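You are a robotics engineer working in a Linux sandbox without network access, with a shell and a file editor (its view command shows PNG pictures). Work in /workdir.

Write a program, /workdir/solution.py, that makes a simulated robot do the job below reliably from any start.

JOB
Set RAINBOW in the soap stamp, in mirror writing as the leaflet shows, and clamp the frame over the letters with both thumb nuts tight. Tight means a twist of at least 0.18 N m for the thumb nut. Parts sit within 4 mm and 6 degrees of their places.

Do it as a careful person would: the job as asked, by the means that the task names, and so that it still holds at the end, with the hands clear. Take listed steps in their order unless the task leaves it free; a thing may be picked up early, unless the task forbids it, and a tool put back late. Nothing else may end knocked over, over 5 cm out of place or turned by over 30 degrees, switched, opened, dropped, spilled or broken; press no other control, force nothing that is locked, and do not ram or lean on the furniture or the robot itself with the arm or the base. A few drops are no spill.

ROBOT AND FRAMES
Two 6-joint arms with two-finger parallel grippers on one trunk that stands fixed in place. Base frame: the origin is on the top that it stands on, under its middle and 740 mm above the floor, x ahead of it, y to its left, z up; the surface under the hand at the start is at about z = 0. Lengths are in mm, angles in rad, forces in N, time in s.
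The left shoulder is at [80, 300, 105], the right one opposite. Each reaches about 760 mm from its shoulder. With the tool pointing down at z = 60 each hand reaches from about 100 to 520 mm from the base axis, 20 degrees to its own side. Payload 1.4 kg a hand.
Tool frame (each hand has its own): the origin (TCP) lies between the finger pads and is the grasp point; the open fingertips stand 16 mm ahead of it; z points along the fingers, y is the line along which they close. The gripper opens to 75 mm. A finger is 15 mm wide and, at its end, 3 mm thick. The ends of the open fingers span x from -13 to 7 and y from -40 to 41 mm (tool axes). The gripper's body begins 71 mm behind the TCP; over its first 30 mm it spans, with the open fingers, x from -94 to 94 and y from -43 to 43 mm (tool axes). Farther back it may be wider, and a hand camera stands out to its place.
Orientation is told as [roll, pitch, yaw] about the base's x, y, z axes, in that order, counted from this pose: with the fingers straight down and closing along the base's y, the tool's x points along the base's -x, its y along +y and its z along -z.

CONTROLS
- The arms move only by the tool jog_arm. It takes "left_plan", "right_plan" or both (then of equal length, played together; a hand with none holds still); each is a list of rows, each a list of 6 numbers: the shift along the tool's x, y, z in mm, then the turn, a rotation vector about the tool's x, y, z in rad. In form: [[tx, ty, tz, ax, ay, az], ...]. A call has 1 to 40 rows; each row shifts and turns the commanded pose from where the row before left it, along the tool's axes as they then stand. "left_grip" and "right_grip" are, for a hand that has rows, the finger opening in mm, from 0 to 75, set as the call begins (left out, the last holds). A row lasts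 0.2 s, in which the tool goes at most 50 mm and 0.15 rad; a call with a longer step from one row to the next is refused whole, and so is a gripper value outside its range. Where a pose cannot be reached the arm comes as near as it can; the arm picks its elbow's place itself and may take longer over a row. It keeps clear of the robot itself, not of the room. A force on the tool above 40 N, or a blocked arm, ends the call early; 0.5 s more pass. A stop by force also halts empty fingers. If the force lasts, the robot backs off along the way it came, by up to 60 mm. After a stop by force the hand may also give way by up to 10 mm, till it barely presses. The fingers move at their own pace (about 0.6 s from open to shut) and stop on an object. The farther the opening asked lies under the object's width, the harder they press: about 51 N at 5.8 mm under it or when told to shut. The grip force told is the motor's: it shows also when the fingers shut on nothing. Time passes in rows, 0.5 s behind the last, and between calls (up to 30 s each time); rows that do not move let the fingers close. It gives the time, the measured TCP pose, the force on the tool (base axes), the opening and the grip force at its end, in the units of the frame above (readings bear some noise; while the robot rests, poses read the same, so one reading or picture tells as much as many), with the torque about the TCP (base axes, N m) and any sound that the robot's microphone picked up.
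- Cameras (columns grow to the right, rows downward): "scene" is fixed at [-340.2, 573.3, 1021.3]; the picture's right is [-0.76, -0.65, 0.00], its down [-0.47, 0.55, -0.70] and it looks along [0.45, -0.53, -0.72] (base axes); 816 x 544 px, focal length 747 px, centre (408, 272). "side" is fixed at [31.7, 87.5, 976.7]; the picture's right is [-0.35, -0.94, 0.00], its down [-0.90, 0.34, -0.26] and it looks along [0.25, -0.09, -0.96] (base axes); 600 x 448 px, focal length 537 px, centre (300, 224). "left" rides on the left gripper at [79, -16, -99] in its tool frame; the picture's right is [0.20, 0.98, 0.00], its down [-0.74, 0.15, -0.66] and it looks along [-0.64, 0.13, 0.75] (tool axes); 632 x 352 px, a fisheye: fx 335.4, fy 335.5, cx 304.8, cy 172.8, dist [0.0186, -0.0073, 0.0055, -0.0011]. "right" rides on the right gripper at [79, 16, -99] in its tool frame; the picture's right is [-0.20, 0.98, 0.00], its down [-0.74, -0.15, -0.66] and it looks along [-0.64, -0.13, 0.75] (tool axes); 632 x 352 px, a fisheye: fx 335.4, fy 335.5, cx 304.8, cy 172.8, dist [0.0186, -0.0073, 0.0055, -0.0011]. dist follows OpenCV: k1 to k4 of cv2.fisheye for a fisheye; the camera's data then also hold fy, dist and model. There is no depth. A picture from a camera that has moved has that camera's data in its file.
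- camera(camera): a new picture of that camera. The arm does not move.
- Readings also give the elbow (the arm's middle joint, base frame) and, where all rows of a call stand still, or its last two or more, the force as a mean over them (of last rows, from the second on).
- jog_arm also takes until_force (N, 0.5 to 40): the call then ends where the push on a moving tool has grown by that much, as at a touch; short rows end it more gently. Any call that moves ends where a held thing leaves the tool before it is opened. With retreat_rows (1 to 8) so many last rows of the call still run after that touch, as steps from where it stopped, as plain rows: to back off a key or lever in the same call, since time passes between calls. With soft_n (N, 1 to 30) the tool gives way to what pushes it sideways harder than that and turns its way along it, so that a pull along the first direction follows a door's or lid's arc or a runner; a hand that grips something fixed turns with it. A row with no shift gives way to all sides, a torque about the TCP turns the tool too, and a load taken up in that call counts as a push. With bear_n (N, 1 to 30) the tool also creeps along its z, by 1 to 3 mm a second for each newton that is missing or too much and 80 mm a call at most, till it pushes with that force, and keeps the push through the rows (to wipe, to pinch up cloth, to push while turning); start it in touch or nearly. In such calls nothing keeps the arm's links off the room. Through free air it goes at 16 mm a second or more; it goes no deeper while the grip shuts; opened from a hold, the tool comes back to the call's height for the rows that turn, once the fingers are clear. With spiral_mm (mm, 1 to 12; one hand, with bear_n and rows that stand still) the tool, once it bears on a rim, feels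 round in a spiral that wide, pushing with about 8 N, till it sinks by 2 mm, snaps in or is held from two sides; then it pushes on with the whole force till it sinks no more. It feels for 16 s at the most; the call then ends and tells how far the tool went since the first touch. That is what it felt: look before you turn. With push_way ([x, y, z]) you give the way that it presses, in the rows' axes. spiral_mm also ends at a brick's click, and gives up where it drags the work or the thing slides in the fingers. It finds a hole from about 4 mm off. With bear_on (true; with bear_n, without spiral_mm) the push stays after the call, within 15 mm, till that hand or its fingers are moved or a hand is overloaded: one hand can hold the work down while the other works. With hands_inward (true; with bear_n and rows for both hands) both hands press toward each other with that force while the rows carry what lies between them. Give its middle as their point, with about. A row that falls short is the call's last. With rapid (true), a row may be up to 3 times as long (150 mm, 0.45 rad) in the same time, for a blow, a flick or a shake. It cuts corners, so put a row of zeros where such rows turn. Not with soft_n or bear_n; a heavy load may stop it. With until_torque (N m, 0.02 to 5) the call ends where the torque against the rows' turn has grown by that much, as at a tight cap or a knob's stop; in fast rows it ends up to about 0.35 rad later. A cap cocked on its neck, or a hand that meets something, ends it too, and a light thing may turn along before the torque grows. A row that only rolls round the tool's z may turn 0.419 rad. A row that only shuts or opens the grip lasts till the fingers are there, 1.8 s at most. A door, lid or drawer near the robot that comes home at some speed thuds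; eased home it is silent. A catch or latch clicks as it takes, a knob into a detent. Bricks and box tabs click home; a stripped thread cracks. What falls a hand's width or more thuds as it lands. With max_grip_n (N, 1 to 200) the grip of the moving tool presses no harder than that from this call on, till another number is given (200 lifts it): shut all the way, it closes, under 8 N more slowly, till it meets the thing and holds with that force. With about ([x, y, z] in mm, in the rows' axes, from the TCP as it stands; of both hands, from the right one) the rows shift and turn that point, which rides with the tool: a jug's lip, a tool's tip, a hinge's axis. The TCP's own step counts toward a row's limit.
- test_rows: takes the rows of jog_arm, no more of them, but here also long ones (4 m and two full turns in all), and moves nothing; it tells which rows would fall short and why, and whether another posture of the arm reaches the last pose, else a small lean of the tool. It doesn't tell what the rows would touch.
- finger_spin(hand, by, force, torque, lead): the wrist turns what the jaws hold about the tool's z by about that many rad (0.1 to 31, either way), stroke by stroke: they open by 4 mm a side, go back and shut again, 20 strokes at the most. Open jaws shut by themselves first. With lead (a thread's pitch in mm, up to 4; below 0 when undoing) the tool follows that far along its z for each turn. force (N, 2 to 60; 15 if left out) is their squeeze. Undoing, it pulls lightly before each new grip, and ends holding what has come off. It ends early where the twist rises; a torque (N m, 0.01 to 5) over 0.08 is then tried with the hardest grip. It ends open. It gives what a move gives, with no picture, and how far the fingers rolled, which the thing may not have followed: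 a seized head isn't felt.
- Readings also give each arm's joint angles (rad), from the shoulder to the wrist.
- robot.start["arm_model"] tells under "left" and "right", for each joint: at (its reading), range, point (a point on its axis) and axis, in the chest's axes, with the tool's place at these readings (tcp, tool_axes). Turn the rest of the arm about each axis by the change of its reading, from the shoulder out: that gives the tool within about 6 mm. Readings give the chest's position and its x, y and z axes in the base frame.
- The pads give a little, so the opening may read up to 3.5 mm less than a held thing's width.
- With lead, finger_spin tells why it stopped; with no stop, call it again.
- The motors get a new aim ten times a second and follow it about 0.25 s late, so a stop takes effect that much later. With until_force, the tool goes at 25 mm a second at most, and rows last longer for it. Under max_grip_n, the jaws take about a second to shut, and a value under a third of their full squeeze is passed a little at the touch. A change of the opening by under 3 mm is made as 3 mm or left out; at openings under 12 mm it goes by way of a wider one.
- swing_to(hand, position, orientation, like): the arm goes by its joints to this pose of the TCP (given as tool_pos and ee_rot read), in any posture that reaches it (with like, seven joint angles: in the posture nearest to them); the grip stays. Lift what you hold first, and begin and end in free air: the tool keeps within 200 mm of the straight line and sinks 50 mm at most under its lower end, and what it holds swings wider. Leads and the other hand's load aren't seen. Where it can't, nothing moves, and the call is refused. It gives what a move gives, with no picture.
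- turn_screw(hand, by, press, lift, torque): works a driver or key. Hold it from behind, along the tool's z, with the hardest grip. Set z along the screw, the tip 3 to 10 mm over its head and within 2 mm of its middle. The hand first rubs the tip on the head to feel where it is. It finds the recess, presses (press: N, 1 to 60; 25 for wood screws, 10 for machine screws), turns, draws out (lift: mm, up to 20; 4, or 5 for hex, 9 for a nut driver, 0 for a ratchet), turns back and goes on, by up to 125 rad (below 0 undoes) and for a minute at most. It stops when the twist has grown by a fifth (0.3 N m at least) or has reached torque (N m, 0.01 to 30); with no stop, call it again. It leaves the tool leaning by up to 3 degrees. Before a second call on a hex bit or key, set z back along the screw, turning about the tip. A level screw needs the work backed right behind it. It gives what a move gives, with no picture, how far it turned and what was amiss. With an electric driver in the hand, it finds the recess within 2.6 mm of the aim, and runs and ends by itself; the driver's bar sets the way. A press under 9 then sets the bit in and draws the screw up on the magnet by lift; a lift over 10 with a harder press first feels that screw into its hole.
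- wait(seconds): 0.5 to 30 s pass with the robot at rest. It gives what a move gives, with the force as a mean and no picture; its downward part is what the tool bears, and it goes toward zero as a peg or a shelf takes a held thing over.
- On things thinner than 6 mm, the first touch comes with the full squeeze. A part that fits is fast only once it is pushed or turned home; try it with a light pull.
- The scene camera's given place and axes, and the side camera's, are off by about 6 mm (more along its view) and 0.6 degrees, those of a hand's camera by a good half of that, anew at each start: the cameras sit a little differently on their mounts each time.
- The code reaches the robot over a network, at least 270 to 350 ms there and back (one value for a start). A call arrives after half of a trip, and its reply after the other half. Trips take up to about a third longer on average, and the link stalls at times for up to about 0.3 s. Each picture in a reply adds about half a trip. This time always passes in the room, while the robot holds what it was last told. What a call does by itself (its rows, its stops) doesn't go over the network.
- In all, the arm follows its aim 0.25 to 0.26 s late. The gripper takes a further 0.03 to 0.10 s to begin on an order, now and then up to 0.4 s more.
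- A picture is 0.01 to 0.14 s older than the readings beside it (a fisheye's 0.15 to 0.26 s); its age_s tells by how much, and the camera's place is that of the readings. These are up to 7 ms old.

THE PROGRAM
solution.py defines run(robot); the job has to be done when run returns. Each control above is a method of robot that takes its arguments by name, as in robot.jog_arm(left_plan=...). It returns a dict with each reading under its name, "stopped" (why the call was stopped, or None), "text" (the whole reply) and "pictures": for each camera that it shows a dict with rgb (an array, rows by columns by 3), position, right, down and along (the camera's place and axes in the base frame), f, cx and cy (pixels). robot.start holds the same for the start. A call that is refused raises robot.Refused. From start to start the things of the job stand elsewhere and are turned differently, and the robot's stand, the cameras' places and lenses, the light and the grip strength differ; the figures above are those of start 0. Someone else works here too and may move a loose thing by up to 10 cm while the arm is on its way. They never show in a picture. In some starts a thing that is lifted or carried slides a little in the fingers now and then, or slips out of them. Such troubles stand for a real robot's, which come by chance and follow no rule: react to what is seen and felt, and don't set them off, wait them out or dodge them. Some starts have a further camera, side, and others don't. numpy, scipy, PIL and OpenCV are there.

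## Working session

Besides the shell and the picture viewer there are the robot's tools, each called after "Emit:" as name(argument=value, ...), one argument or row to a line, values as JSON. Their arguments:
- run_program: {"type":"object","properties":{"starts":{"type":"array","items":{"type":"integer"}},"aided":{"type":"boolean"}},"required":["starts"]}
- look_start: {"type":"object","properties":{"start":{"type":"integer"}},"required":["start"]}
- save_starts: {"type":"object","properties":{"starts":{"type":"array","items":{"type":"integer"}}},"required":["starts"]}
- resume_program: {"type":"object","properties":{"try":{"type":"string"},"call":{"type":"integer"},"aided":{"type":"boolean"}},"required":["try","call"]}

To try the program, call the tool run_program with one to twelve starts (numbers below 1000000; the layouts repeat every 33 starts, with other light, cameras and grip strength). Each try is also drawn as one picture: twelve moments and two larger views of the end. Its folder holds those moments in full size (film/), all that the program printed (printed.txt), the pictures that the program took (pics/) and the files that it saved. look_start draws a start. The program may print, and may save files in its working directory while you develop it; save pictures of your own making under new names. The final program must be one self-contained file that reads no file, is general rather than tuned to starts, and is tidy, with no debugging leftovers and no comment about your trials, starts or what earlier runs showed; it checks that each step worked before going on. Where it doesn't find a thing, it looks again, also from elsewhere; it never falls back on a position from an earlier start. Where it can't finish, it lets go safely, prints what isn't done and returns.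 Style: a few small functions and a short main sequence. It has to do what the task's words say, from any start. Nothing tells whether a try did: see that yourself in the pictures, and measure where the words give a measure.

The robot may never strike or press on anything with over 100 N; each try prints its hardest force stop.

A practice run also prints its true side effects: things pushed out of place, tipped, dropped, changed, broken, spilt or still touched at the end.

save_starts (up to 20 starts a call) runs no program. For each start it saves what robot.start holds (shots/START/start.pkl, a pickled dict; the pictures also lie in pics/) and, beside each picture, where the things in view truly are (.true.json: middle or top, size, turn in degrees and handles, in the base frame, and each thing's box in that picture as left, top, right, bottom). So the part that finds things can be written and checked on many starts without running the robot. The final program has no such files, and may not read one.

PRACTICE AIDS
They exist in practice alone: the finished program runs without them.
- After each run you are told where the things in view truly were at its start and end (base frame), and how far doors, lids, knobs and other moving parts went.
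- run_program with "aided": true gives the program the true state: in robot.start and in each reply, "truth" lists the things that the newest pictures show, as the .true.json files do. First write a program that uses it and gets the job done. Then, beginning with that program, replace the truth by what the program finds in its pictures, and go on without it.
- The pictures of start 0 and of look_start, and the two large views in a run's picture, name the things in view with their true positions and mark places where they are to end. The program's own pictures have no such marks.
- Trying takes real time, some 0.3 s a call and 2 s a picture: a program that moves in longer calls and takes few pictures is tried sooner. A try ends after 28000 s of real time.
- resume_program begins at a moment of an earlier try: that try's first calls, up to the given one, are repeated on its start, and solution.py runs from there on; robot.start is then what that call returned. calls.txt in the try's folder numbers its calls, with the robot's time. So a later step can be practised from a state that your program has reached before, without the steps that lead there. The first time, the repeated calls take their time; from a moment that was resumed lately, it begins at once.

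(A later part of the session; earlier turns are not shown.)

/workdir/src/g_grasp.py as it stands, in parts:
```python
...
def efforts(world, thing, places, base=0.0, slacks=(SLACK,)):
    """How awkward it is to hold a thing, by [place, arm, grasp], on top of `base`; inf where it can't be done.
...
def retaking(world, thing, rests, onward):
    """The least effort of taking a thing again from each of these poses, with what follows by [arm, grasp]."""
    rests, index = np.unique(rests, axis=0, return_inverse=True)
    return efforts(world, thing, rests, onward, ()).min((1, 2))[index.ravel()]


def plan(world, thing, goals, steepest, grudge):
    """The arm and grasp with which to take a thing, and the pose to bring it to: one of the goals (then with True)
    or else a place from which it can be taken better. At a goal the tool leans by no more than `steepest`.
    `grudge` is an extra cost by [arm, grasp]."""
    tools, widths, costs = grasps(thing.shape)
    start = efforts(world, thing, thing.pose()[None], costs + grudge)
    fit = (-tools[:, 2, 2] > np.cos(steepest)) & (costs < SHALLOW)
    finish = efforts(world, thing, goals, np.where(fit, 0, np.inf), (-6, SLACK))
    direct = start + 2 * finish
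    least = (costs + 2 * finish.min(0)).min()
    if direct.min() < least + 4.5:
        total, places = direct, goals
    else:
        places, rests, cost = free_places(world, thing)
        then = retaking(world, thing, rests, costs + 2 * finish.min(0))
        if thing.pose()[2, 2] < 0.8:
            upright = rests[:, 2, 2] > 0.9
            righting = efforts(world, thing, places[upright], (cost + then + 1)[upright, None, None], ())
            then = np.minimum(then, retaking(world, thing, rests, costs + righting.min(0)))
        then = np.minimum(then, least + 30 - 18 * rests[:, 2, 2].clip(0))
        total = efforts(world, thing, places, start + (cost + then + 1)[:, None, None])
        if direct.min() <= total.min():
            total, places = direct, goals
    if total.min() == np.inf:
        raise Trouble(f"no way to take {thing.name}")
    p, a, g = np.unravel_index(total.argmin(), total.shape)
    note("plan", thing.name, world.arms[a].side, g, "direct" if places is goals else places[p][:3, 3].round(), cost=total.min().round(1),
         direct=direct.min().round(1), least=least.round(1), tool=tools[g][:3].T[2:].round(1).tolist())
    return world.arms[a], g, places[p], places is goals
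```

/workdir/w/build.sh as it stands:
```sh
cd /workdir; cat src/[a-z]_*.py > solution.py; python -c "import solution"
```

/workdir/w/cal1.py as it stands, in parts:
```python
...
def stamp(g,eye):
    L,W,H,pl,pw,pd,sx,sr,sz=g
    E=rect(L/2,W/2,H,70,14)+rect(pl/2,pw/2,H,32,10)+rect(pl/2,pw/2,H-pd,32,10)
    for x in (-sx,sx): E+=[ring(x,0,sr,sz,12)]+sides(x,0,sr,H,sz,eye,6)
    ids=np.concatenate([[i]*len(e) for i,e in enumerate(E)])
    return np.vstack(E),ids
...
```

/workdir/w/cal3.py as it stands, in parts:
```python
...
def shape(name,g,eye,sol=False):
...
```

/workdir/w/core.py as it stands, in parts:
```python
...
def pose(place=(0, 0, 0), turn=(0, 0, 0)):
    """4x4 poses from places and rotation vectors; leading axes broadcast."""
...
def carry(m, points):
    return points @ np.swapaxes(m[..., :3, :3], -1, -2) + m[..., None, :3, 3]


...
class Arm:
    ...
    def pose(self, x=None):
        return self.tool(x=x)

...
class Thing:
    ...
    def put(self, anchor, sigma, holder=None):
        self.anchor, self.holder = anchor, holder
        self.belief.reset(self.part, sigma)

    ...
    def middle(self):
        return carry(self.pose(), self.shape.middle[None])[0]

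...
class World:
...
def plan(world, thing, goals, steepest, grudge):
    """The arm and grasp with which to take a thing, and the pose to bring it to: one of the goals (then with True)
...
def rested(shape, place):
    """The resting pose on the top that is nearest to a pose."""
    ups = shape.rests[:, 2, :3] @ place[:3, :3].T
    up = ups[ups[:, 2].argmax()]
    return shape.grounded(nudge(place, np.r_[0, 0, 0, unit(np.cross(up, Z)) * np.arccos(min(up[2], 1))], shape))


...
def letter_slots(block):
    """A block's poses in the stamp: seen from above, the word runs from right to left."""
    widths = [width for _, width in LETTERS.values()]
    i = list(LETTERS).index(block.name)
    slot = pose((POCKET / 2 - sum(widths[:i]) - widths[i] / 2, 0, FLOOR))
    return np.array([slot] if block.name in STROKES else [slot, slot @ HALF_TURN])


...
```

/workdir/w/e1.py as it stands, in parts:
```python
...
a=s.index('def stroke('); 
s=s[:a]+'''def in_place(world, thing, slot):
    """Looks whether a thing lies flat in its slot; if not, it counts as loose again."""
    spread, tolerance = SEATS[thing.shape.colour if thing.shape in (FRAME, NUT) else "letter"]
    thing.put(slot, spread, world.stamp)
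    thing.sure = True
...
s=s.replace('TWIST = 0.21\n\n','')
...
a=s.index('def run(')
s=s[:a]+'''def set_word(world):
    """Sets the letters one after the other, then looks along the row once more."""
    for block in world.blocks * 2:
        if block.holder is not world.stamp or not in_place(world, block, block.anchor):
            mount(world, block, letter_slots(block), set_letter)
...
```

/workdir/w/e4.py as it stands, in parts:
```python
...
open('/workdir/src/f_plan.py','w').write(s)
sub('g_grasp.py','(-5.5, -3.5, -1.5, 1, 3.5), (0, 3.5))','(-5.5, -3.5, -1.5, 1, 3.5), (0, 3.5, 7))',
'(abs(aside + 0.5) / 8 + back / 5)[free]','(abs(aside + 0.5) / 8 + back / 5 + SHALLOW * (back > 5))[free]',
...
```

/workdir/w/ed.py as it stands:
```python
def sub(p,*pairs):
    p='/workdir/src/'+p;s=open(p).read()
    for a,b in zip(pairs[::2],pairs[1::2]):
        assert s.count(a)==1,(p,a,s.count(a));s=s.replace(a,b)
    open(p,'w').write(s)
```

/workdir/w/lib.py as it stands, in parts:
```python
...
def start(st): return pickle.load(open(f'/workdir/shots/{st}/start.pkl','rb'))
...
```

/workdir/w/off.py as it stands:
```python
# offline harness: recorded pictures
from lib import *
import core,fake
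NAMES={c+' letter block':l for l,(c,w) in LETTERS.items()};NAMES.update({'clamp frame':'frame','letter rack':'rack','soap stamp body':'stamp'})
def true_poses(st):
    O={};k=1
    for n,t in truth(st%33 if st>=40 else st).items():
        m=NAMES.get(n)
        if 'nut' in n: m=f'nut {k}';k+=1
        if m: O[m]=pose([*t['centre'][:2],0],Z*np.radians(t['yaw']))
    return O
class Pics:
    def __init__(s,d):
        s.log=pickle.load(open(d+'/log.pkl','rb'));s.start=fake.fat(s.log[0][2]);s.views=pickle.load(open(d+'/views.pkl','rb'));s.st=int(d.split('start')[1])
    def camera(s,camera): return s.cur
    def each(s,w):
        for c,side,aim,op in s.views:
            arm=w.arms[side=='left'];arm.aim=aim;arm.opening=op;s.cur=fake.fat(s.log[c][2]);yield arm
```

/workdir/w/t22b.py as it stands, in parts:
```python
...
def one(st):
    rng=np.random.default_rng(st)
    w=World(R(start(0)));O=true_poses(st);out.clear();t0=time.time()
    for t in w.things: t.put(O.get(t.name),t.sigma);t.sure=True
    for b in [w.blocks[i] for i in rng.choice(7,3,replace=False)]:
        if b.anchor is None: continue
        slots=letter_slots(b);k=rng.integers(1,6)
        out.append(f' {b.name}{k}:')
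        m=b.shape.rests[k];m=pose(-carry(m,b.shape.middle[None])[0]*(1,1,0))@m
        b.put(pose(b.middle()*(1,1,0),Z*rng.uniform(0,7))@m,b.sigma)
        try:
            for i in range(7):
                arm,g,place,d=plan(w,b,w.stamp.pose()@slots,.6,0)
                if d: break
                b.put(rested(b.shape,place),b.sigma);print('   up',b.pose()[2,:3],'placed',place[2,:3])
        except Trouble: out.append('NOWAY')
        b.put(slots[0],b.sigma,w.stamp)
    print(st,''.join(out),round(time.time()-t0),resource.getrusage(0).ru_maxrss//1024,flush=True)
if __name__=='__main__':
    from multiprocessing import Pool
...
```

```bash
cd /workdir/w; cat > t22.py <<'E'
from off import *
import core,resource
out=[];det=[]
def note(k,*a,**kw):
    if k=='plan': out.append(f"{a[1][0]}{'' if isinstance(a[3],str) else '>'}{kw['cost']:.0f}");det.append(f'{a} {kw}'.replace('np.float64','').replace('np.int64',''))
core.note=note
class R:
    def __init__(s,S): s.start=S
def one(st):
    rng=np.random.default_rng(st);core.RANDOM=np.random.default_rng(st)
    w=World(R(start(0)));O=true_poses(st%33);out.clear();t0=time.time()
    for t in w.things: t.put(O.get(t.name),t.sigma);t.sure=True
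    for b in [w.blocks[i] for i in rng.choice(7,3,replace=False)]:
        if b.anchor is None: continue
        slots=letter_slots(b);k=rng.integers(1,6);det.clear()
        out.append(f' {b.name}{k}:')
        m=b.shape.rests[k];m=pose(-carry(m,b.shape.middle[None])[0]*(1,1,0))@m
        b.put(pose(b.middle()*(1,1,0),Z*rng.uniform(0,7))@m,b.sigma)
        try:
            for i in range(7):
                arm,g,place,d=plan(w,b,w.stamp.pose()@slots,.6,0)
                if d: break
                b.put(rested(b.shape,place),b.sigma);det.append(f'   up {b.pose()[2,:3]} placed {place[2,:3]}')
        except Trouble: out.append('NOWAY')
        if i>3: print('\n'.join(det[:10]))
        b.put(slots[0],b.sigma,w.stamp)
    print(st,''.join(out),round(time.time()-t0),flush=True)
if __name__=='__main__':
    from multiprocessing import Pool
    Pool(2).map(one,list(map(int,sys.argv[1:])) or range(33),1)
E
export OMP_NUM_THREADS=1; timeout 570 python t22.py $(seq 14 80) | cut -c1-200
```

```text
14  W4:r>10r2 R2:l>12l>11l2 B4:r>18l2 7
('B', 'right', (230), array([200., 135.,   6.])) {'cost': (20.7), 'direct': (inf), 'least': (2.8), 'tool': [[-1.0, 0.0, -0.0], [17.0, 0.0, 15.5]]}
   up [1. 0. 0.] placed [1. 0. 0.]
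('B', 'right', (233), array([200., 135.,   6.])) {'cost': (12.6), 'direct': (inf), 'least': (2.8), 'tool': [[-1.0, 0.0, -0.0], [10.0, 0.0, 19.5]]}
   up [1. 0. 0.] placed [1. 0. 0.]
('B', 'right', (233), array([200., 135.,   6.])) {'cost': (12.6), 'direct': (inf), 'least': (2.8), 'tool': [[-1.0, 0.0, -0.0], [10.0, 0.0, 19.5]]}
   up [1. 0. 0.] placed [1. 0. 0.]
('B', 'right', (233), array([170., 150.,   6.])) {'cost': (12.7), 'direct': (inf), 'least': (2.8), 'tool': [[-1.0, 0.0, -0.0], [10.0, 0.0, 19.5]]}
   up [1. 0. 0.] placed [1. 0. 0.]
('B', 'left', (702), array([320., 240.,   6.])) {'cost': (12.5), 'direct': (inf), 'least': (2.8), 'tool': [[-1.0, 0.0, -0.0], [10.0, -0.0, 22.5]]}
   up [1. 0. 0.] placed [1. 0. 0.]
15  O2:l>10l2 B3:r>21r>13r>13r>13l>12r>12l3 W3:l>11l>11l>11r3 16
16  I1:r>16r>11r1 O1:r>17r>10r2 N4:r>18r>14r6 14
17  O3:l>11r>10r2 R1:l>16r>10r2 N2:l>10l2 10
18  B2:r>11l>10l2 I5:r>10l1 A5:r>13r>10l2 9
19  O2:l>10l2 I3:l>10l2 W2:l>12l>12r4 8
20  B1:l>16l>11r2 W2:l>10r2 A3:r>10r2 7
21  I4:r>11l1 A2:l>11l3 B4:r>11r2 6
22  B1:l>17l>10r1 I1:l>18l>12l4 N3:NOWAY 7
23  I1:l>16r>9l1 R1:l>16l>10l2 B4:r>11r2 10
24  A3:l>10r2 W3:l>10r2 O3:l>12l>10l2 7
26  I1:r>16l>10l1 N4:l>13l>11r3 B5:l>14r3 10
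25  R2:l>10l2 O1:r>16l>9r2 I1:l>17l>11r2 12
27  A1:r>16r>10r2 B3:l>9r1 R5:l>12l4 6
28  N4:l>9l1 O1:l>19r>11l4 A1:l>16r>9l2 6
29  W3:r>8l1 B3:r>16r>10l1 R1:l>18r>10r1 8
30  O1:l>17r>10r2 R2:r>11r>10r2 A4:l>12r2 8
32  W2:r>14l>8l2 B4:r>10l2 R4:l>12l>10l2 9
31  N4:l>12l>10l2 O2:l>11l>10r1 I4:r>14l4 10
33  B5:l>11r2 W3:r>10r2 I3:l>14r>11l4 8
34  O2:l>12l>9l2 R1:r>16r>10r1 W3:r>12r4 9
35  R5:l>10l1 O1:r>16l>10l1 I1:l>16l>10r2 10
36  I5:l>14r>11l2 A5:l>11l2 O4:l>10l2 8
38  I4:l>12r>10r1 W1:r>16l>10l2 A5:NOWAY 6
37  W1:l>16l>10r2 R2:r>10r2 B2:r>13l>11r3 8
40  B5:l>11l2 I3:l>10l2 R4:l>11l2 5
39  B1:l>16l>10r2 A4:r>15l>10r1 N3:r>17l8 8
41  N1:l>17l>10r2 O2:r>12l>10r1 W5:r>11r2 8
42  W5:l>10r2 R2:NOWAY B1:l>16l>10l1 6
44  O3:NOWAY R3:l>10l2 N1:l>17r>10l2 8
43  W1:l>16r>11l2 N3:r>10l1 I3:l>16l>13l4 9
46  A2:r>10r2 O1:l>16l>10r2 I5:r>13r4 6
45  B4:r>11r1 O3:l>12l>12r2 N3:l>12l4 8
47  B3:NOWAY R1:l>17r>10l2 N5:l>13r>11l3 8
48  R3:l>11r>9l2 N5:r>10r2 I4:l>25l9 7
49  O2:r>12r>10l1 R5:l>10r1 I4:r>10r2 6
50  N3:r>10r2 B5:r>13r3 O2:l>11r2 7
51  O2:l>9l2 W5:l>17r2 A4:r>14l2 5
52  A3:r>10r2 B2:l>11r>10r2 N3:r>18l>17l9 10
53  N2:r>11l>9r2 R2:r>10r2 B1:r>18l>12r3 8
55  O2:l>10r2 B3:l>15l6 W3:r>11r2 5
('O', 'left', (653), array([305., 195.,  14.])) {'cost': (17.9), 'direct': (inf), 'least': (1.2), 'tool': [[-0.5, 0.0, 0.9], [9.8, -0.0, 11.1]]}
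   up [ 1.  0. -0.] placed [ 0.97  0.   -0.26]
('O', 'left', (706), array([125.,  90.,   7.])) {'cost': (11.2), 'direct': (inf), 'least': (1.2), 'tool': [[-1.0, 0.0, -0.0], [10.0, -0.0, 20.0]]}
   up [1. 0. 0.] placed [1. 0. 0.]
('O', 'left', (703), array([125., 135.,   7.])) {'cost': (10.9), 'direct': (inf), 'least': (1.2), 'tool': [[-1.0, 0.0, -0.0], [10.0, -0.0, 22.5]]}
   up [1. 0. 0.] placed [1. 0. 0.]
('O', 'left', (739), array([125., -90.,   2.])) {'cost': (10.0), 'direct': (inf), 'least': (1.2), 'tool': [[-0.9, 0.0, -0.5], [10.4, -0.0, 23.0]]}
   up [0. 0. 1.] placed [0.26 0.   0.97]
('O', 'right', (150), 'direct') {'cost': (1.4), 'direct': (1.4), 'least': (1.2), 'tool': [[0.0, 0.0, -1.0], [1.5, 0.0, 31.0]]}
54  A1:l>16l>10l1 I4:l>13r4 O1:l>18l>11l>11l>10r1 13
56  I5:l>10l2 B1:l>17r>10r2 A3:r>12l>10l2 8
57  R5:r>12r>10r2 O2:l>10l2 B2:r>13l>12l3 8
('N', 'right', (1220), array([140.,  30.,  15.])) {'cost': (13.4), 'direct': (inf), 'least': (2.2), 'tool': [[0.0, 1.0, 0.3], [-0.0, -9.9, 19.4]]}
   up [ 0.   -0.98 -0.17] placed [ 0.   -0.98 -0.17]
('N', 'right', (1217), array([140.,  30.,  15.])) {'cost': (13.2), 'direct': (inf), 'least': (2.2), 'tool': [[0.0, 1.0, 0.3], [-0.0, -9.3, 17.0]]}
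   up [ 0.   -0.98 -0.17] placed [ 0.   -0.98 -0.17]
('N', 'left', (364), array([215., 210.,  15.])) {'cost': (13.0), 'direct': (inf), 'least': (2.2), 'tool': [[0.0, 1.0, 0.3], [-0.0, -10.0, 19.9]]}
   up [ 0.   -0.98 -0.17] placed [ 0.   -0.98 -0.17]
('N', 'left', (397), array([140.,  30.,   6.])) {'cost': (11.1), 'direct': (inf), 'least': (2.2), 'tool': [[0.0, 1.0, -0.3], [-0.0, -9.9, 22.6]]}
   up [-0. -0.  1.] placed [ 0.   -0.42  0.91]
('N', 'right', (144), 'direct') {'cost': (2.7), 'direct': (2.7), 'least': (2.2), 'tool': [[0.0, 0.0, -1.0], [5.5, 0.0, 31.0]]}
58  I2:l>9l2 A4:r>11l2 N5:r>13r>13l>13l>11r3 9
60  I1:r>16l>10l2 A5:r>10l2 R5:l>14l3 6
59  N1:l>16r>10r1 O2:l>13r>11r2 W1:r>17l>10r2 10
61  O4:NOWAY I1:r>16r>10l2 W3:l>15l>14l7 7
62  I4:r>12l>10l1 N1:l>16l>10r2 W4:r>10r1 10
63  I1:l>16l>10r2 N2:r>12r2 W2:r>10r2 6
65  B2:l>10l2 R5:r>12l2 O5:r>16l>11r3 6
64  W1:r>17r>11l2 I3:l>10l2 O5:l>10l2 8
66  B1:l>16l>10r2 O5:r>10r3 A3:l>11r2 7
67  I3:r>9r2 W4:r>12r>9l2 N3:l>14r>11r2 7
69  R5:r>11l2 B5:l>9r2 N3:l>12l3 5
68  O4:l>14l>10l1 I5:l>12r>10l1 N5:l>16l>14r6 9
70  I2:l>10r2 N5:r>12r2 W4:l>12l>9r2 7
71  B4:r>10r1 N4:l>12l2 A2:NOWAY 4
72  O2:r>11r>11r2 W3:r>11r2 B4:l>11l3 6
73  I2:r>12l>9l2 O4:l>10r2 B2:r>14l6 6
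75  W4:r>11l2 A4:l>10l2 N5:r>11r2 5
74  R4:r>13l>10r2 I1:l>17r>10r2 O3:l>10r1 10
76  B4:l>11l2 I5:r>13r>12l2 N1:NOWAY 7
77  R2:l>10l2 W5:r>11r2 B2:l>13l>11r>10l2 7
78  I3:r>10r2 N1:l>17l>11r3 A2:l>15l6 7
79  W5:l>11l2 O4:r>14l6 R1:l>16l>9r2 6
80  R1:l>17l>11l2 O2:l>10l2 B3:l>12l3 6
```

```bash
cd /workdir/w; python - <<'E'
from ed import sub
sub('g_grasp.py', '''    return efforts(world, thing, rests, onward, ()).min((1, 2))[index.ravel()]
''', '''    return np.hstack([efforts(world, thing, some, onward).min((1, 2)) for some in np.array_split(rests, 6)])[index.ravel()]
''','''retaking(world, thing, rests, costs + righting.min(0)))''','''retaking(world, thing, rests, costs + righting.min(0) + 3))''')
E
sed -i "s/except Trouble: out.append('NOWAY')/except Trouble: out.append('NOWAY'+str(b.middle().round())+' '.join(f'{t.name}{norm(t.middle()-b.middle()):.0f}' for t in w.standing() if t is not b and norm(t.middle()-b.middle())<t.shape.radius+45))/" t22.py
export OMP_NUM_THREADS=1; timeout 570 python t22.py 15 22 38 42 44 47 61 71 76 54 58 18 24 32 34 52 53 57 68 72 74 77 | cut -c1-200
```

```text
15  O2:l>10l2 B3:r>25r>12l3 W3:l>13r2 19
38  I4:l>13l1 W1:l>34r>22l>11l2 A5:NOWAY[117. 219.  12.] 32
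('B', 'right', (0), array([215.,  60.,  29.])) {'cost': (34.1), 'direct': (inf), 'least': (1.3), 'tool': [[0.0, 0.0, 1.0], [1.0, 0.0, 11.0]]}
   up [ 0.  0. -1.] placed [ 0.  0. -1.]
('B', 'right', (0), array([155.,  30.,  29.])) {'cost': (33.7), 'direct': (inf), 'least': (1.3), 'tool': [[0.0, 0.0, 1.0], [1.0, 0.0, 11.0]]}
   up [ 0.  0. -1.] placed [ 0.  0. -1.]
('B', 'right', (0), array([140.,  60.,  29.])) {'cost': (33.7), 'direct': (inf), 'least': (1.3), 'tool': [[0.0, 0.0, 1.0], [1.0, 0.0, 11.0]]}
   up [ 0.  0. -1.] placed [ 0.  0. -1.]
('B', 'right', (0), array([200.,  60.,  29.])) {'cost': (33.7), 'direct': (inf), 'least': (1.3), 'tool': [[0.0, 0.0, 1.0], [1.0, 0.0, 11.0]]}
   up [ 0.  0. -1.] placed [ 0.  0. -1.]
('B', 'left', (288), array([155., 135.,  29.])) {'cost': (33.6), 'direct': (inf), 'least': (1.3), 'tool': [[0.0, 0.0, 1.0], [-0.0, -1.5, 11.0]]}
   up [ 0.  0. -1.] placed [ 0.  0. -1.]
('I', 'right', (668), array([230.,  90.,  29.])) {'cost': (35.1), 'direct': (inf), 'least': (2.8), 'tool': [[0.0, 0.0, 1.0], [1.5, -0.0, 11.0]]}
   up [ 0.  0. -1.] placed [ 0.  0. -1.]
('I', 'right', (668), array([215.,  75.,  29.])) {'cost': (35.1), 'direct': (inf), 'least': (2.8), 'tool': [[0.0, 0.0, 1.0], [1.5, -0.0, 11.0]]}
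   up [ 0.  0. -1.] placed [ 0.  0. -1.]
('I', 'right', (668), array([155.,  30.,  29.])) {'cost': (35.1), 'direct': (inf), 'least': (2.8), 'tool': [[0.0, 0.0, 1.0], [1.5, -0.0, 11.0]]}
   up [ 0.  0. -1.] placed [ 0.  0. -1.]
('I', 'left', (274), array([290., 150.,  12.])) {'cost': (24.4), 'direct': (inf), 'least': (2.8), 'tool': [[-0.7, 0.0, 0.7], [8.5, 0.0, 10.4]]}
   up [ 1. -0. -0.] placed [ 0.97  0.   -0.26]
('I', 'right', (207), array([365.,  45.,   0.])) {'cost': (11.3), 'direct': (inf), 'least': (2.8), 'tool': [[-0.7, 0.0, -0.7], [10.6, 0.0, 29.5]]}
   up [0. 0. 1.] placed [0. 0. 1.]
22  B1:r>34r>34r>34r>34l>34l>34l>34 I1:r>35r>35r>35l>24r>11l4 N3:NOWAY[ 376. -164.    7.]rack66 63
42  W5:l>10r2 R2:NOWAY[ 321. -270.    7.]frame82 B1:l>26r>10l1 23
44  O3:NOWAY[116. 217.   7.] R3:l>10l2 N1:l>23r>9l2 23
47  B3:NOWAY[ 300. -176.    7.]frame37 rack137 R1:l>20r>10l2 N5:l>36l>12l3 23
71  B4:r>10r1 N4:l>12l2 A2:NOWAY[117. 219.   7.] 13
('I', 'left', (982), array([260., -45.,  29.])) {'cost': (33.7), 'direct': (inf), 'least': (1.3), 'tool': [[0.0, 0.0, 1.0], [0.0, 1.5, 11.0]]}
   up [ 0.  0. -1.] placed [ 0.  0. -1.]
('I', 'left', (982), array([275.,   0.,  29.])) {'cost': (33.6), 'direct': (inf), 'least': (1.3), 'tool': [[0.0, 0.0, 1.0], [0.0, 1.5, 11.0]]}
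   up [ 0.  0. -1.] placed [ 0.  0. -1.]
('I', 'left', (982), array([245., -15.,  29.])) {'cost': (33.6), 'direct': (inf), 'least': (1.3), 'tool': [[0.0, 0.0, 1.0], [0.0, 1.5, 11.0]]}
   up [ 0.  0. -1.] placed [ 0.  0. -1.]
('I', 'left', (982), array([245., -15.,  29.])) {'cost': (33.6), 'direct': (inf), 'least': (1.3), 'tool': [[0.0, 0.0, 1.0], [0.0, 1.5, 11.0]]}
   up [ 0.  0. -1.] placed [ 0.  0. -1.]
('I', 'left', (982), array([230., -15.,  29.])) {'cost': (33.6), 'direct': (inf), 'least': (1.3), 'tool': [[0.0, 0.0, 1.0], [0.0, 1.5, 11.0]]}
   up [ 0.  0. -1.] placed [ 0.  0. -1.]
61  O4:NOWAY[126. 346.  12.] I1:l>34l>34l>34l>34l>34r>23l>9 W3:l>20l6 41
76  B4:l>11l2 I5:r>35r>18l1 N1:NOWAY[ 386. -108.   14.]frame142 rack99 26
58  I2:l>9l2 A4:r>11l2 N5:r>35l>13r3 23
54  A1:l>25r>10l1 I4:l>13r4 O1:r>37l>25r>10l2 46
18  B2:r>16r>12r2 I5:r>10l1 A5:r>35l>13l2 27
24  A3:l>11r2 W3:l>10r2 O3:l>15l>10l2 20
32  W2:r>17l>8l2 B4:r>10l2 R4:r>14l2 21
34  O2:l>13l2 R1:r>22r>10r2 W3:r>12r4 21
52  A3:r>10r2 B2:r>15l>9l2 N3:r>21l11 21
53  N2:r>20r>9r2 R2:r>10r2 B1:r>35l>24r>11r3 34
57  R5:r>34r>17r2 O2:l>10l2 B2:r>17r>12l3 29
72  O2:r>17r>10r2 W3:r>11r2 B4:l>12l3 28
('I', 'left', (389), array([365., 105.,  15.])) {'cost': (34.1), 'direct': (inf), 'least': (1.2), 'tool': [[0.0, 1.0, 0.3], [-0.0, -10.0, 19.9]]}
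   up [ 0.   -0.98 -0.17] placed [ 0.   -0.98 -0.17]
('I', 'left', (389), array([365., 120.,  15.])) {'cost': (34.0), 'direct': (inf), 'least': (1.2), 'tool': [[0.0, 1.0, 0.3], [-0.0, -10.0, 19.9]]}
   up [ 0.   -0.98 -0.17] placed [ 0.   -0.98 -0.17]
('I', 'left', (389), array([350., 120.,  15.])) {'cost': (34.0), 'direct': (inf), 'least': (1.2), 'tool': [[0.0, 1.0, 0.3], [-0.0, -10.0, 19.9]]}
   up [ 0.   -0.98 -0.17] placed [ 0.   -0.98 -0.17]
('I', 'left', (389), array([350., 120.,  15.])) {'cost': (34.0), 'direct': (inf), 'least': (1.2), 'tool': [[0.0, 1.0, 0.3], [-0.0, -10.0, 19.9]]}
   up [ 0.   -0.98 -0.17] placed [ 0.   -0.98 -0.17]
('I', 'left', (389), array([320., 135.,  15.])) {'cost': (34.0), 'direct': (inf), 'least': (1.2), 'tool': [[0.0, 1.0, 0.3], [-0.0, -10.0, 19.9]]}
   up [ 0.   -0.98 -0.17] placed [ 0.   -0.98 -0.17]
68  O4:l>36l>14l1 I5:l>34l>34l>34l>34l>34l>34l>34 N5:l>17r6 54
77  R2:l>10l2 W5:r>11r2 B2:r>14l1 20
74  R4:r>15r3 I1:l>34l>26l>9r1 O3:l>10r1 36
```

```bash
cd /workdir/w; python - <<'E'
from ed import sub
sub('g_grasp.py', '''    return np.hstack([efforts(world, thing, some, onward).min((1, 2)) for some in np.array_split(rests, 6)])[index.ravel()]
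''', '''    checked = np.hstack([efforts(world, thing, some, onward).min((1, 2)) for some in np.array_split(rests, 6)])
    return np.minimum(checked, efforts(world, thing, rests, onward, ()).min((1, 2)) + 5)[index.ravel()]
''','''righting.min(0) + 3))''','''righting.min(0) + 1))''', 'least + 30 - 18 * rests', 'least + 40 - 25 * rests')
E
export OMP_NUM_THREADS=1; timeout 570 python t22.py 15 22 38 42 44 47 61 71 76 54 58 18 24 32 34 52 53 57 68 72 74 77 | cut -c1-200
```

```text
15  O2:l>10l2 B3:r>23r>12l3 W3:l>13l>11r3 23
22  B1:l>23l>10r1 I1:l>24r>12l4 N3:NOWAY[ 376. -164.    7.]rack66 25
38  I4:l>13l1 W1:r>22r>10r2 A5:NOWAY[117. 219.  12.] 22
42  W5:l>10r2 R2:NOWAY[ 321. -270.    7.]frame82 B1:l>22l>10l1 25
44  O3:NOWAY[116. 217.   7.] R3:l>10l2 N1:l>21r>9l2 25
47  B3:NOWAY[ 300. -176.    7.]frame37 rack137 R1:l>18r>10l2 N5:l>20r>11l3 24
61  O4:NOWAY[126. 346.  12.] I1:r>22r>10l2 W3:l>20l6 19
71  B4:r>10r1 N4:l>12l2 A2:NOWAY[117. 219.   7.] 17
76  B4:l>11l2 I5:r>19r>12l2 N1:NOWAY[ 386. -108.   14.]frame142 rack99 23
54  A1:l>23l>10l1 I4:l>13r4 O1:l>24r>11l2 33
58  I2:l>9l2 A4:r>11l2 N5:r>20r>14r3 25
18  B2:r>14r>12r2 I5:r>10l1 A5:r>19r>11l2 30
24  A3:l>11r2 W3:l>10r2 O3:l>13l>10l2 27
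32  W2:r>15l>8l2 B4:r>10l2 R4:r>14l2 27
34  O2:l>13l>9l2 R1:r>20l>10l2 W3:r>12r4 30
52  A3:r>10r2 B2:r>13l>9l2 N3:r>20l>17l9 26
53  N2:r>18l>9r2 R2:r>10r2 B1:r>24l>12r3 32
57  R5:r>18r>10r2 O2:l>10l2 B2:r>15r>12l3 29
68  O4:l>20l>10l1 I5:l>18r>10l1 N5:l>17r6 29
72  O2:r>15r>10r2 W3:r>11r2 B4:l>12l3 24
77  R2:l>10l2 W5:r>11r2 B2:r>14l1 20
74  R4:r>15r3 I1:l>23r>11r2 O3:l>10r1 24
```

```bash
cd /workdir/w; sh build.sh; cp -r ../src src_old4
```

```text
(no output)
```

Emit:
run_program(
  starts=[6,8,12,13,15,17],
  aided=true,
)

```text
start 6: the program ran to its end; ended at 2020 s after 717 calls; force stops 0; side effects: none; picture: runs/038_start6/film.png
truly, at the start (base frame, mm): red letter block middle [314.0, -248.0, 15.0], turned -68.0 degrees; orange letter block middle [79.0, 53.0, 15.0], turned -126.0 degrees; yellow letter block middle [207.0, 122.0, 15.0], turned -120.0 degrees; green letter block middle [382.0, -90.0, 15.0], turned 80.0 degrees; teal letter block middle [385.0, 33.0, 15.0], turned 146.0 degrees; blue letter block middle [379.0, -232.0, 15.0], turned 88.0 degrees; purple letter block middle [366.0, 113.0, 15.0], turned -134.0 degrees; clamp frame middle [318.0, -299.0, 4.0], turned -2.0 degrees; thumb nut middle [387.0, -42.0, 6.0], turned 58.0 degrees; thumb nut middle [156.0, 137.0, 6.0], turned 15.0 degrees; red soap arch middle [298.0, -392.0, 27.0], turned -86.0 degrees; green soap arch middle [213.0, -408.0, 17.0], turned -94.0 degrees; letter rack middle [315.0, -90.0, 6.0], turned -90.0 degrees; yellow soap arch middle [355.0, -550.0, 20.0], turned -93.0 degrees; rainbow leaflet middle [529.0, -550.0, 133.0], turned -90.0 degrees; stamp leaflet middle [537.0, 35.0, 133.0], turned -90.0 degrees
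truly, at the end (base frame, mm): red letter block middle [217.0, -127.0, 30.0], turned -90.0 degrees; orange letter block middle [217.0, -114.0, 30.0], turned -90.0 degrees; yellow letter block middle [218.0, -102.0, 30.0], turned -90.0 degrees; green letter block middle [218.0, -90.0, 30.0], turned 90.0 degrees; teal letter block middle [218.0, -77.0, 30.0], turned -90.0 degrees; blue letter block middle [218.0, -64.0, 31.0], turned 90.0 degrees; purple letter block middle [218.0, -49.0, 31.0], turned -90.0 degrees; clamp frame middle [218.0, -89.0, 27.0], turned 90.0 degrees; thumb nut middle [217.0, -177.0, 36.0], turned -52.0 degrees; thumb nut middle [218.0, -1.0, 38.0], turned -69.0 degrees; rainbow mould middle [240.0, -550.0, 20.0], turned -90.0 degrees; green soap arch middle [213.0, -408.0, 17.0], turned -94.0 degrees; red soap arch middle [298.0, -392.0, 27.0], turned -86.0 degrees; yellow soap arch middle [355.0, -550.0, 20.0], turned -93.0 degrees; blue soap arch middle [215.0, -690.0, 13.0], turned -85.0 degrees; orange soap arch middle [300.0, -705.0, 24.0], turned -87.0 degrees
RAINBOW is set and clamped.
cpu 92 MB 271

start 8: the program ran to its end; ended at 1936 s after 701 calls; force stops 0; side effects: none; picture: runs/038_start8/film.png
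truly, at the start (base frame, mm): red letter block middle [287.0, -229.0, 15.0], turned 114.0 degrees; orange letter block middle [223.0, 103.0, 15.0], turned -94.0 degrees; yellow letter block middle [116.0, -162.0, 15.0], turned 87.0 degrees; green letter block middle [114.0, 93.0, 15.0], turned 104.0 degrees; teal letter block middle [378.0, -178.0, 15.0], turned 164.0 degrees; blue letter block middle [269.0, -111.0, 15.0], turned -156.0 degrees; purple letter block middle [214.0, 18.0, 15.0], turned -52.0 degrees; clamp frame middle [228.0, -322.0, 4.0], turned 5.0 degrees; thumb nut middle [135.0, -47.0, 6.0], turned 167.0 degrees; thumb nut middle [379.0, -76.0, 6.0], turned -5.0 degrees; stamp leaflet middle [531.0, -155.0, 133.0], turned -94.0 degrees; red soap arch middle [298.0, -442.0, 27.0], turned -86.0 degrees; letter rack middle [322.0, -124.0, 6.0], turned -88.0 degrees; soap stamp body middle [217.0, -140.0, 20.0], turned -90.0 degrees; green soap arch middle [213.0, -458.0, 17.0], turned -94.0 degrees; yellow soap arch middle [355.0, -600.0, 20.0], turned -93.0 degrees
truly, at the end (base frame, mm): red letter block middle [217.0, -182.0, 30.0], turned -91.0 degrees; orange letter block middle [217.0, -169.0, 30.0], turned -91.0 degrees; yellow letter block middle [217.0, -157.0, 30.0], turned 89.0 degrees; green letter block middle [217.0, -145.0, 30.0], turned 89.0 degrees; teal letter block middle [217.0, -131.0, 30.0], turned -91.0 degrees; blue letter block middle [217.0, -118.0, 30.0], turned -91.0 degrees; purple letter block middle [218.0, -102.0, 30.0], turned -91.0 degrees; clamp frame middle [218.0, -142.0, 27.0], turned 89.0 degrees; thumb nut middle [218.0, -53.0, 37.0], turned -35.0 degrees; thumb nut middle [216.0, -229.0, 36.0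], turned 68.0 degrees; green soap arch middle [213.0, -458.0, 17.0], turned -94.0 degrees; red soap arch middle [298.0, -442.0, 27.0], turned -86.0 degrees; rainbow mould middle [240.0, -600.0, 20.0], turned -90.0 degrees; yellow soap arch middle [355.0, -600.0, 20.0], turned -93.0 degrees; blue soap arch middle [215.0, -740.0, 13.0], turned -85.0 degrees; orange soap arch middle [300.0, -755.0, 24.0], turned -87.0 degrees
the robot is in the way of its right arm
RAINBOW is set and clamped.
cpu 94 MB 272

start 12: the program ran to its end; ended at 2002 s after 701 calls; force stops 0; side effects: none; picture: runs/038_start12/film.png
truly, at the start (base frame, mm): red letter block middle [261.0, 174.0, 15.0], turned 157.0 degrees; orange letter block middle [401.0, -174.0, 15.0], turned -46.0 degrees; yellow letter block middle [240.0, 106.0, 15.0], turned -111.0 degrees; green letter block middle [388.0, -27.0, 15.0], turned -72.0 degrees; teal letter block middle [403.0, -126.0, 15.0], turned -2.0 degrees; blue letter block middle [294.0, 105.0, 15.0], turned 104.0 degrees; purple letter block middle [377.0, 89.0, 15.0], turned -53.0 degrees; clamp frame middle [273.0, -275.0, 4.0], turned 174.0 degrees; thumb nut middle [151.0, -177.0, 6.0], turned -13.0 degrees; thumb nut middle [253.0, 60.0, 6.0], turned -157.0 degrees; red soap arch middle [298.0, -392.0, 27.0], turned -86.0 degrees; green soap arch middle [213.0, -408.0, 17.0], turned -94.0 degrees; letter rack middle [315.0, -90.0, 6.0], turned -90.0 degrees; stamp leaflet middle [563.0, -98.0, 133.0], turned -87.0 degrees; yellow soap arch middle [355.0, -550.0, 20.0], turned -93.0 degrees; rainbow leaflet middle [529.0, -550.0, 133.0], turned -90.0 degrees
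truly, at the end (base frame, mm): red letter block middle [216.0, -133.0, 31.0], turned -91.0 degrees; orange letter block middle [216.0, -119.0, 30.0], turned -91.0 degrees; yellow letter block middle [217.0, -108.0, 30.0], turned -91.0 degrees; green letter block middle [217.0, -96.0, 30.0], turned -91.0 degrees; teal letter block middle [217.0, -82.0, 30.0], turned -91.0 degrees; blue letter block middle [217.0, -69.0, 30.0], turned 89.0 degrees; purple letter block middle [217.0, -53.0, 30.0], turned -91.0 degrees; clamp frame middle [216.0, -91.0, 27.0], turned -91.0 degrees; thumb nut middle [216.0, -179.0, 37.0], turned 153.0 degrees; thumb nut middle [218.0, -3.0, 36.0], turned -52.0 degrees; green soap arch middle [213.0, -408.0, 17.0], turned -94.0 degrees; rainbow mould middle [240.0, -550.0, 20.0], turned -90.0 degrees; red soap arch middle [298.0, -392.0, 27.0], turned -86.0 degrees; yellow soap arch middle [355.0, -550.0, 20.0], turned -93.0 degrees; blue soap arch middle [215.0, -690.0, 13.0], turned -85.0 degrees; orange soap arch middle [300.0, -705.0, 24.0], turned -87.0 degrees
RAINBOW is set and clamped.
cpu 96 MB 271

start 13: the program ran to its end; ended at 1897 s after 629 calls; force stops 0; side effects: none; picture: runs/038_start13/film.png
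truly, at the start (base frame, mm): red letter block middle [365.0, -31.0, 15.0], turned 39.0 degrees; orange letter block middle [161.0, 127.0, 15.0], turned -3.0 degrees; yellow letter block middle [283.0, -273.0, 15.0], turned -51.0 degrees; green letter block middle [363.0, -249.0, 15.0], turned -79.0 degrees; teal letter block middle [44.0, -96.0, 15.0], turned -90.0 degrees; blue letter block middle [248.0, 104.0, 15.0], turned 6.0 degrees; purple letter block middle [308.0, 123.0, 15.0], turned 42.0 degrees; clamp frame middle [298.0, -331.0, 4.0], turned 14.0 degrees; thumb nut middle [297.0, 13.0, 6.0], turned 119.0 degrees; thumb nut middle [152.0, -61.0, 6.0], turned 154.0 degrees; red soap arch middle [298.0, -442.0, 27.0], turned -86.0 degrees; letter rack middle [315.0, -140.0, 6.0], turned -90.0 degrees; soap stamp body middle [217.0, -140.0, 20.0], turned -90.0 degrees; stamp leaflet middle [506.0, -41.0, 133.0], turned -88.0 degrees; green soap arch middle [213.0, -458.0, 17.0], turned -94.0 degrees; yellow soap arch middle [355.0, -600.0, 20.0], turned -93.0 degrees
truly, at the end (base frame, mm): red letter block middle [216.0, -181.0, 30.0], turned -91.0 degrees; orange letter block middle [216.0, -167.0, 30.0], turned -91.0 degrees; yellow letter block middle [216.0, -155.0, 30.0], turned 89.0 degrees; green letter block middle [216.0, -143.0, 30.0], turned 89.0 degrees; teal letter block middle [217.0, -130.0, 30.0], turned -91.0 degrees; blue letter block middle [217.0, -116.0, 30.0], turned 89.0 degrees; purple letter block middle [217.0, -101.0, 30.0], turned -91.0 degrees; clamp frame middle [216.0, -138.0, 27.0], turned 89.0 degrees; thumb nut middle [216.0, -227.0, 37.0], turned 146.0 degrees; thumb nut middle [218.0, -51.0, 36.0], turned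 -142.0 degrees; green soap arch middle [213.0, -458.0, 17.0], turned -94.0 degrees; red soap arch middle [298.0, -442.0, 27.0], turned -86.0 degrees; rainbow mould middle [240.0, -600.0, 20.0], turned -90.0 degrees; yellow soap arch middle [355.0, -600.0, 20.0], turned -93.0 degrees; blue soap arch middle [215.0, -740.0, 13.0], turned -85.0 degrees; orange soap arch middle [300.0, -755.0, 24.0], turned -87.0 degrees
RAINBOW is set and clamped.
cpu 125 MB 272

start 15: the program ran to its end; ended at 2093 s after 714 calls; force stops 0; side effects: none; picture: runs/038_start15/film.png
truly, at the start (base frame, mm): red letter block middle [154.0, 74.0, 15.0], turned -67.0 degrees; orange letter block middle [393.0, -84.0, 15.0], turned 108.0 degrees; yellow letter block middle [290.0, -163.0, 15.0], turned 141.0 degrees; green letter block middle [353.0, -276.0, 15.0], turned 171.0 degrees; teal letter block middle [359.0, -148.0, 15.0], turned 168.0 degrees; blue letter block middle [126.0, -179.0, 15.0], turned -93.0 degrees; purple letter block middle [269.0, 103.0, 15.0], turned 118.0 degrees; clamp frame middle [290.0, -212.0, 4.0], turned 0.0 degrees; thumb nut middle [395.0, 29.0, 6.0], turned -30.0 degrees; thumb nut middle [100.0, 126.0, 6.0], turned -25.0 degrees; red soap arch middle [298.0, -342.0, 27.0], turned -86.0 degrees; green soap arch middle [213.0, -358.0, 17.0], turned -94.0 degrees; yellow soap arch middle [355.0, -500.0, 20.0], turned -93.0 degrees; rainbow leaflet middle [529.0, -500.0, 133.0], turned -90.0 degrees; rainbow mould middle [240.0, -500.0, 20.0], turned -90.0 degrees; letter rack middle [315.0, -40.0, 6.0], turned -90.0 degrees
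truly, at the end (base frame, mm): red letter block middle [217.0, -83.0, 30.0], turned -90.0 degrees; orange letter block middle [216.0, -69.0, 30.0], turned -90.0 degrees; yellow letter block middle [217.0, -57.0, 30.0], turned -91.0 degrees; green letter block middle [217.0, -45.0, 30.0], turned -91.0 degrees; teal letter block middle [217.0, -32.0, 30.0], turned -91.0 degrees; blue letter block middle [217.0, -18.0, 30.0], turned -91.0 degrees; purple letter block middle [217.0, -3.0, 30.0], turned -91.0 degrees; clamp frame middle [216.0, -41.0, 27.0], turned 90.0 degrees; thumb nut middle [216.0, -129.0, 37.0], turned -121.0 degrees; thumb nut middle [218.0, 47.0, 37.0], turned -116.0 degrees; rainbow mould middle [240.0, -500.0, 20.0], turned -90.0 degrees; green soap arch middle [213.0, -358.0, 17.0], turned -94.0 degrees; yellow soap arch middle [355.0, -500.0, 20.0], turned -93.0 degrees; red soap arch middle [298.0, -342.0, 27.0], turned -86.0 degrees; blue soap arch middle [215.0, -640.0, 13.0], turned -85.0 degrees; orange soap arch middle [300.0, -655.0, 24.0], turned -87.0 degrees
the robot is in the way of its right arm
the robot is in the way of its right arm
the left arm was stopped: out of reach
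nut 2 is not where it was
RAINBOW is set and clamped.
cpu 113 MB 270

start 17: the program ran to its end; ended at 2328 s after 848 calls; force stops 0; side effects: none; picture: runs/038_start17/film.png
truly, at the start (base frame, mm): red letter block middle [380.0, 138.0, 15.0], turned 93.0 degrees; orange letter block middle [391.0, 58.0, 15.0], turned 87.0 degrees; yellow letter block middle [293.0, 178.0, 15.0], turned 75.0 degrees; green letter block middle [399.0, 214.0, 15.0], turned -106.0 degrees; teal letter block middle [87.0, -21.0, 15.0], turned -57.0 degrees; blue letter block middle [234.0, 245.0, 15.0], turned 132.0 degrees; purple letter block middle [381.0, -85.0, 15.0], turned -44.0 degrees; clamp frame middle [210.0, -199.0, 4.0], turned -1.0 degrees; thumb nut middle [371.0, 10.0, 6.0], turned 9.0 degrees; thumb nut middle [141.0, 28.0, 6.0], turned -21.0 degrees; red soap arch middle [298.0, -292.0, 27.0], turned -86.0 degrees; yellow soap arch middle [355.0, -450.0, 20.0], turned -93.0 degrees; rainbow leaflet middle [529.0, -450.0, 133.0], turned -90.0 degrees; green soap arch middle [213.0, -308.0, 17.0], turned -94.0 degrees; rainbow mould middle [240.0, -450.0, 20.0], turned -90.0 degrees; stamp leaflet middle [576.0, 46.0, 133.0], turned -100.0 degrees
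truly, at the end (base frame, mm): red letter block middle [217.0, -30.0, 30.0], turned -90.0 degrees; orange letter block middle [217.0, -17.0, 30.0], turned -90.0 degrees; yellow letter block middle [217.0, -5.0, 30.0], turned 89.0 degrees; green letter block middle [217.0, 7.0, 30.0], turned -92.0 degrees; teal letter block middle [218.0, 22.0, 30.0], turned -91.0 degrees; blue letter block middle [218.0, 35.0, 30.0], turned 89.0 degrees; purple letter block middle [218.0, 51.0, 30.0], turned -91.0 degrees; clamp frame middle [218.0, 11.0, 27.0], turned 89.0 degrees; thumb nut middle [216.0, -78.0, 36.0], turned 104.0 degrees; thumb nut middle [218.0, 98.0, 37.0], turned -6.0 degrees; rainbow mould middle [240.0, -450.0, 20.0], turned -90.0 degrees; blue soap arch middle [215.0, -590.0, 13.0], turned -85.0 degrees; orange soap arch middle [300.0, -605.0, 24.0], turned -87.0 degrees; yellow soap arch middle [355.0, -450.0, 20.0], turned -93.0 degrees; green soap arch middle [213.0, -308.0, 17.0], turned -94.0 degrees; red soap arch middle [298.0, -292.0, 27.0], turned -86.0 degrees
RAINBOW is set and clamped.
cpu 126 MB 270
```

```bash
cd /workdir; grep -E "^stroke|felt|trouble" runs/038_start6/dbg.txt | tail -60 | cut -c1-250
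```

```text
  felt 0.1 23.8 [2.0, 3.5, 2.2]
  felt 0.07 23.8 [3.7, 0.7, 2.2]
stroke nut 1 right 36 [88.07  0.08 29.74] clamp [218.0, -89.0, 27.0] yaw 90.0 t1 | thumb [216.0, -177.0, 36.0] yaw 68.0 t1
  felt 0.18 24.8 [1.0, -2.5, -1.1]
  felt 0.22 24.8 [-2.5, -0.2, -2.4]
  felt 0.2 24.8 [-4.4, -0.6, -1.6]
  felt 0.25 24.8 [-3.3, -1.0, -1.7]
  felt 0.21 23.8 [-2.8, -2.0, -2.0]
  felt 0.22 23.8 [-3.0, -1.5, -1.4]
  felt 0.31 23.8 [-2.5, -0.8, -2.1]
  felt 0.27 23.8 [-2.3, -2.2, -1.9]
  felt 0.28 23.8 [-3.1, -2.2, -4.3]
  felt 0.36 23.8 [4.3, 2.7, -1.6]
  felt 0.7 24.0 [4.3, 3.3, -1.0]
stroke nut 2 right 35 [-87.87  -0.1   34.47] clamp [218.0, -89.0, 27.0] yaw 89.0 t1 | thumb [218.0, -1.0, 39.0] yaw 52.0 t0
  felt 0.06 24.8 [0.2, -3.9, -0.8]
  felt 0.06 24.8 [-0.3, -4.0, 0.0]
  felt 0.07 24.8 [-2.5, -2.2, -0.3]
  felt 0.08 24.8 [-1.8, -3.2, -1.9]
  felt 0.09 24.8 [-1.6, -4.8, -0.9]
  felt 0.09 24.8 [-2.9, -3.2, -2.8]
  felt 0.08 24.8 [-2.4, -4.6, -1.3]
  felt 0.1 24.8 [-3.3, -5.2, -2.0]
  felt 0.06 24.8 [-3.1, -4.6, -1.6]
  felt 0.05 24.8 [3.3, 4.5, 2.0]
  felt 0.06 24.8 [1.6, 3.7, 1.9]
  felt 0.09 24.8 [2.6, 2.5, 2.4]
  felt 0.1 24.8 [2.1, 4.9, 1.4]
  felt 0.08 24.8 [0.9, 4.1, 2.9]
  felt 0.08 24.8 [0.9, 2.6, 1.5]
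  felt 0.09 24.8 [1.9, 3.0, 1.6]
  felt 0.05 24.8 [4.6, 4.4, 2.3]
stroke nut 1 right 36 [87.88  0.33 29.03] clamp [218.0, -89.0, 27.0] yaw 90.0 t1 | thumb [216.0, -177.0, 36.0] yaw -58.0 t1
  felt 0.75 24.1 [-1.6, -5.8, 0.8]
stroke nut 2 right 35 [-87.94  -0.04  33.73] clamp [218.0, -89.0, 27.0] yaw 90.0 t1 | thumb [218.0, -1.0, 38.0] yaw 173.0 t0
  felt 0.09 24.4 [0.2, -4.8, -0.5]
  felt 0.1 24.4 [0.1, -4.3, -2.5]
  felt 0.08 24.3 [-1.7, -3.5, -2.0]
  felt 0.1 24.3 [-2.3, -4.3, -1.8]
  felt 0.09 24.3 [-1.4, -4.7, -1.8]
  felt 0.08 24.3 [-2.2, -4.4, -2.3]
  felt 0.09 24.1 [-2.7, -4.3, -1.2]
  felt 0.06 24.1 [-1.7, -3.1, -1.1]
  felt 0.08 24.1 [-1.2, -2.3, 0.6]
  felt 0.08 24.1 [2.1, 4.3, 3.1]
  felt 0.08 24.1 [3.9, 4.2, 2.6]
  felt 0.15 23.8 [1.2, 3.4, 3.2]
  felt 0.13 23.8 [2.5, 3.8, 2.3]
  felt 0.15 23.8 [1.7, 3.4, 1.4]
  felt 0.11 23.8 [1.7, 4.2, 1.6]
  felt 0.08 23.8 [3.4, 5.2, 2.6]
  felt 0.07 23.8 [2.1, 1.9, 1.8]
stroke nut 1 right 36 [88.27 -0.15 29.78] clamp [218.0, -89.0, 27.0] yaw 90.0 t0 | thumb [216.0, -177.0, 36.0] yaw -53.0 t0
  felt 0.55 24.6 [-1.2, -4.7, -0.8]
stroke nut 2 right 35 [-87.85  -0.11  33.12] clamp [218.0, -89.0, 27.0] yaw 89.0 t0 | thumb [218.0, -1.0, 38.0] yaw -57.0 t0
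  felt 0.31 24.6 [0.2, -5.1, -0.9]
  felt 0.41 23.7 [0.4, -6.5, -1.6]
  felt 0.61 23.8 [-0.2, -2.4, -1.7]
stroke nut 1 right 36 [88.23 -0.02 30.75] clamp [218.0, -89.0, 27.0] yaw 89.0 t0 | thumb [216.0, -177.0, 36.0] yaw -53.0 t0
  felt 0.62 24.6 [-1.3, -4.8, -0.9]
```

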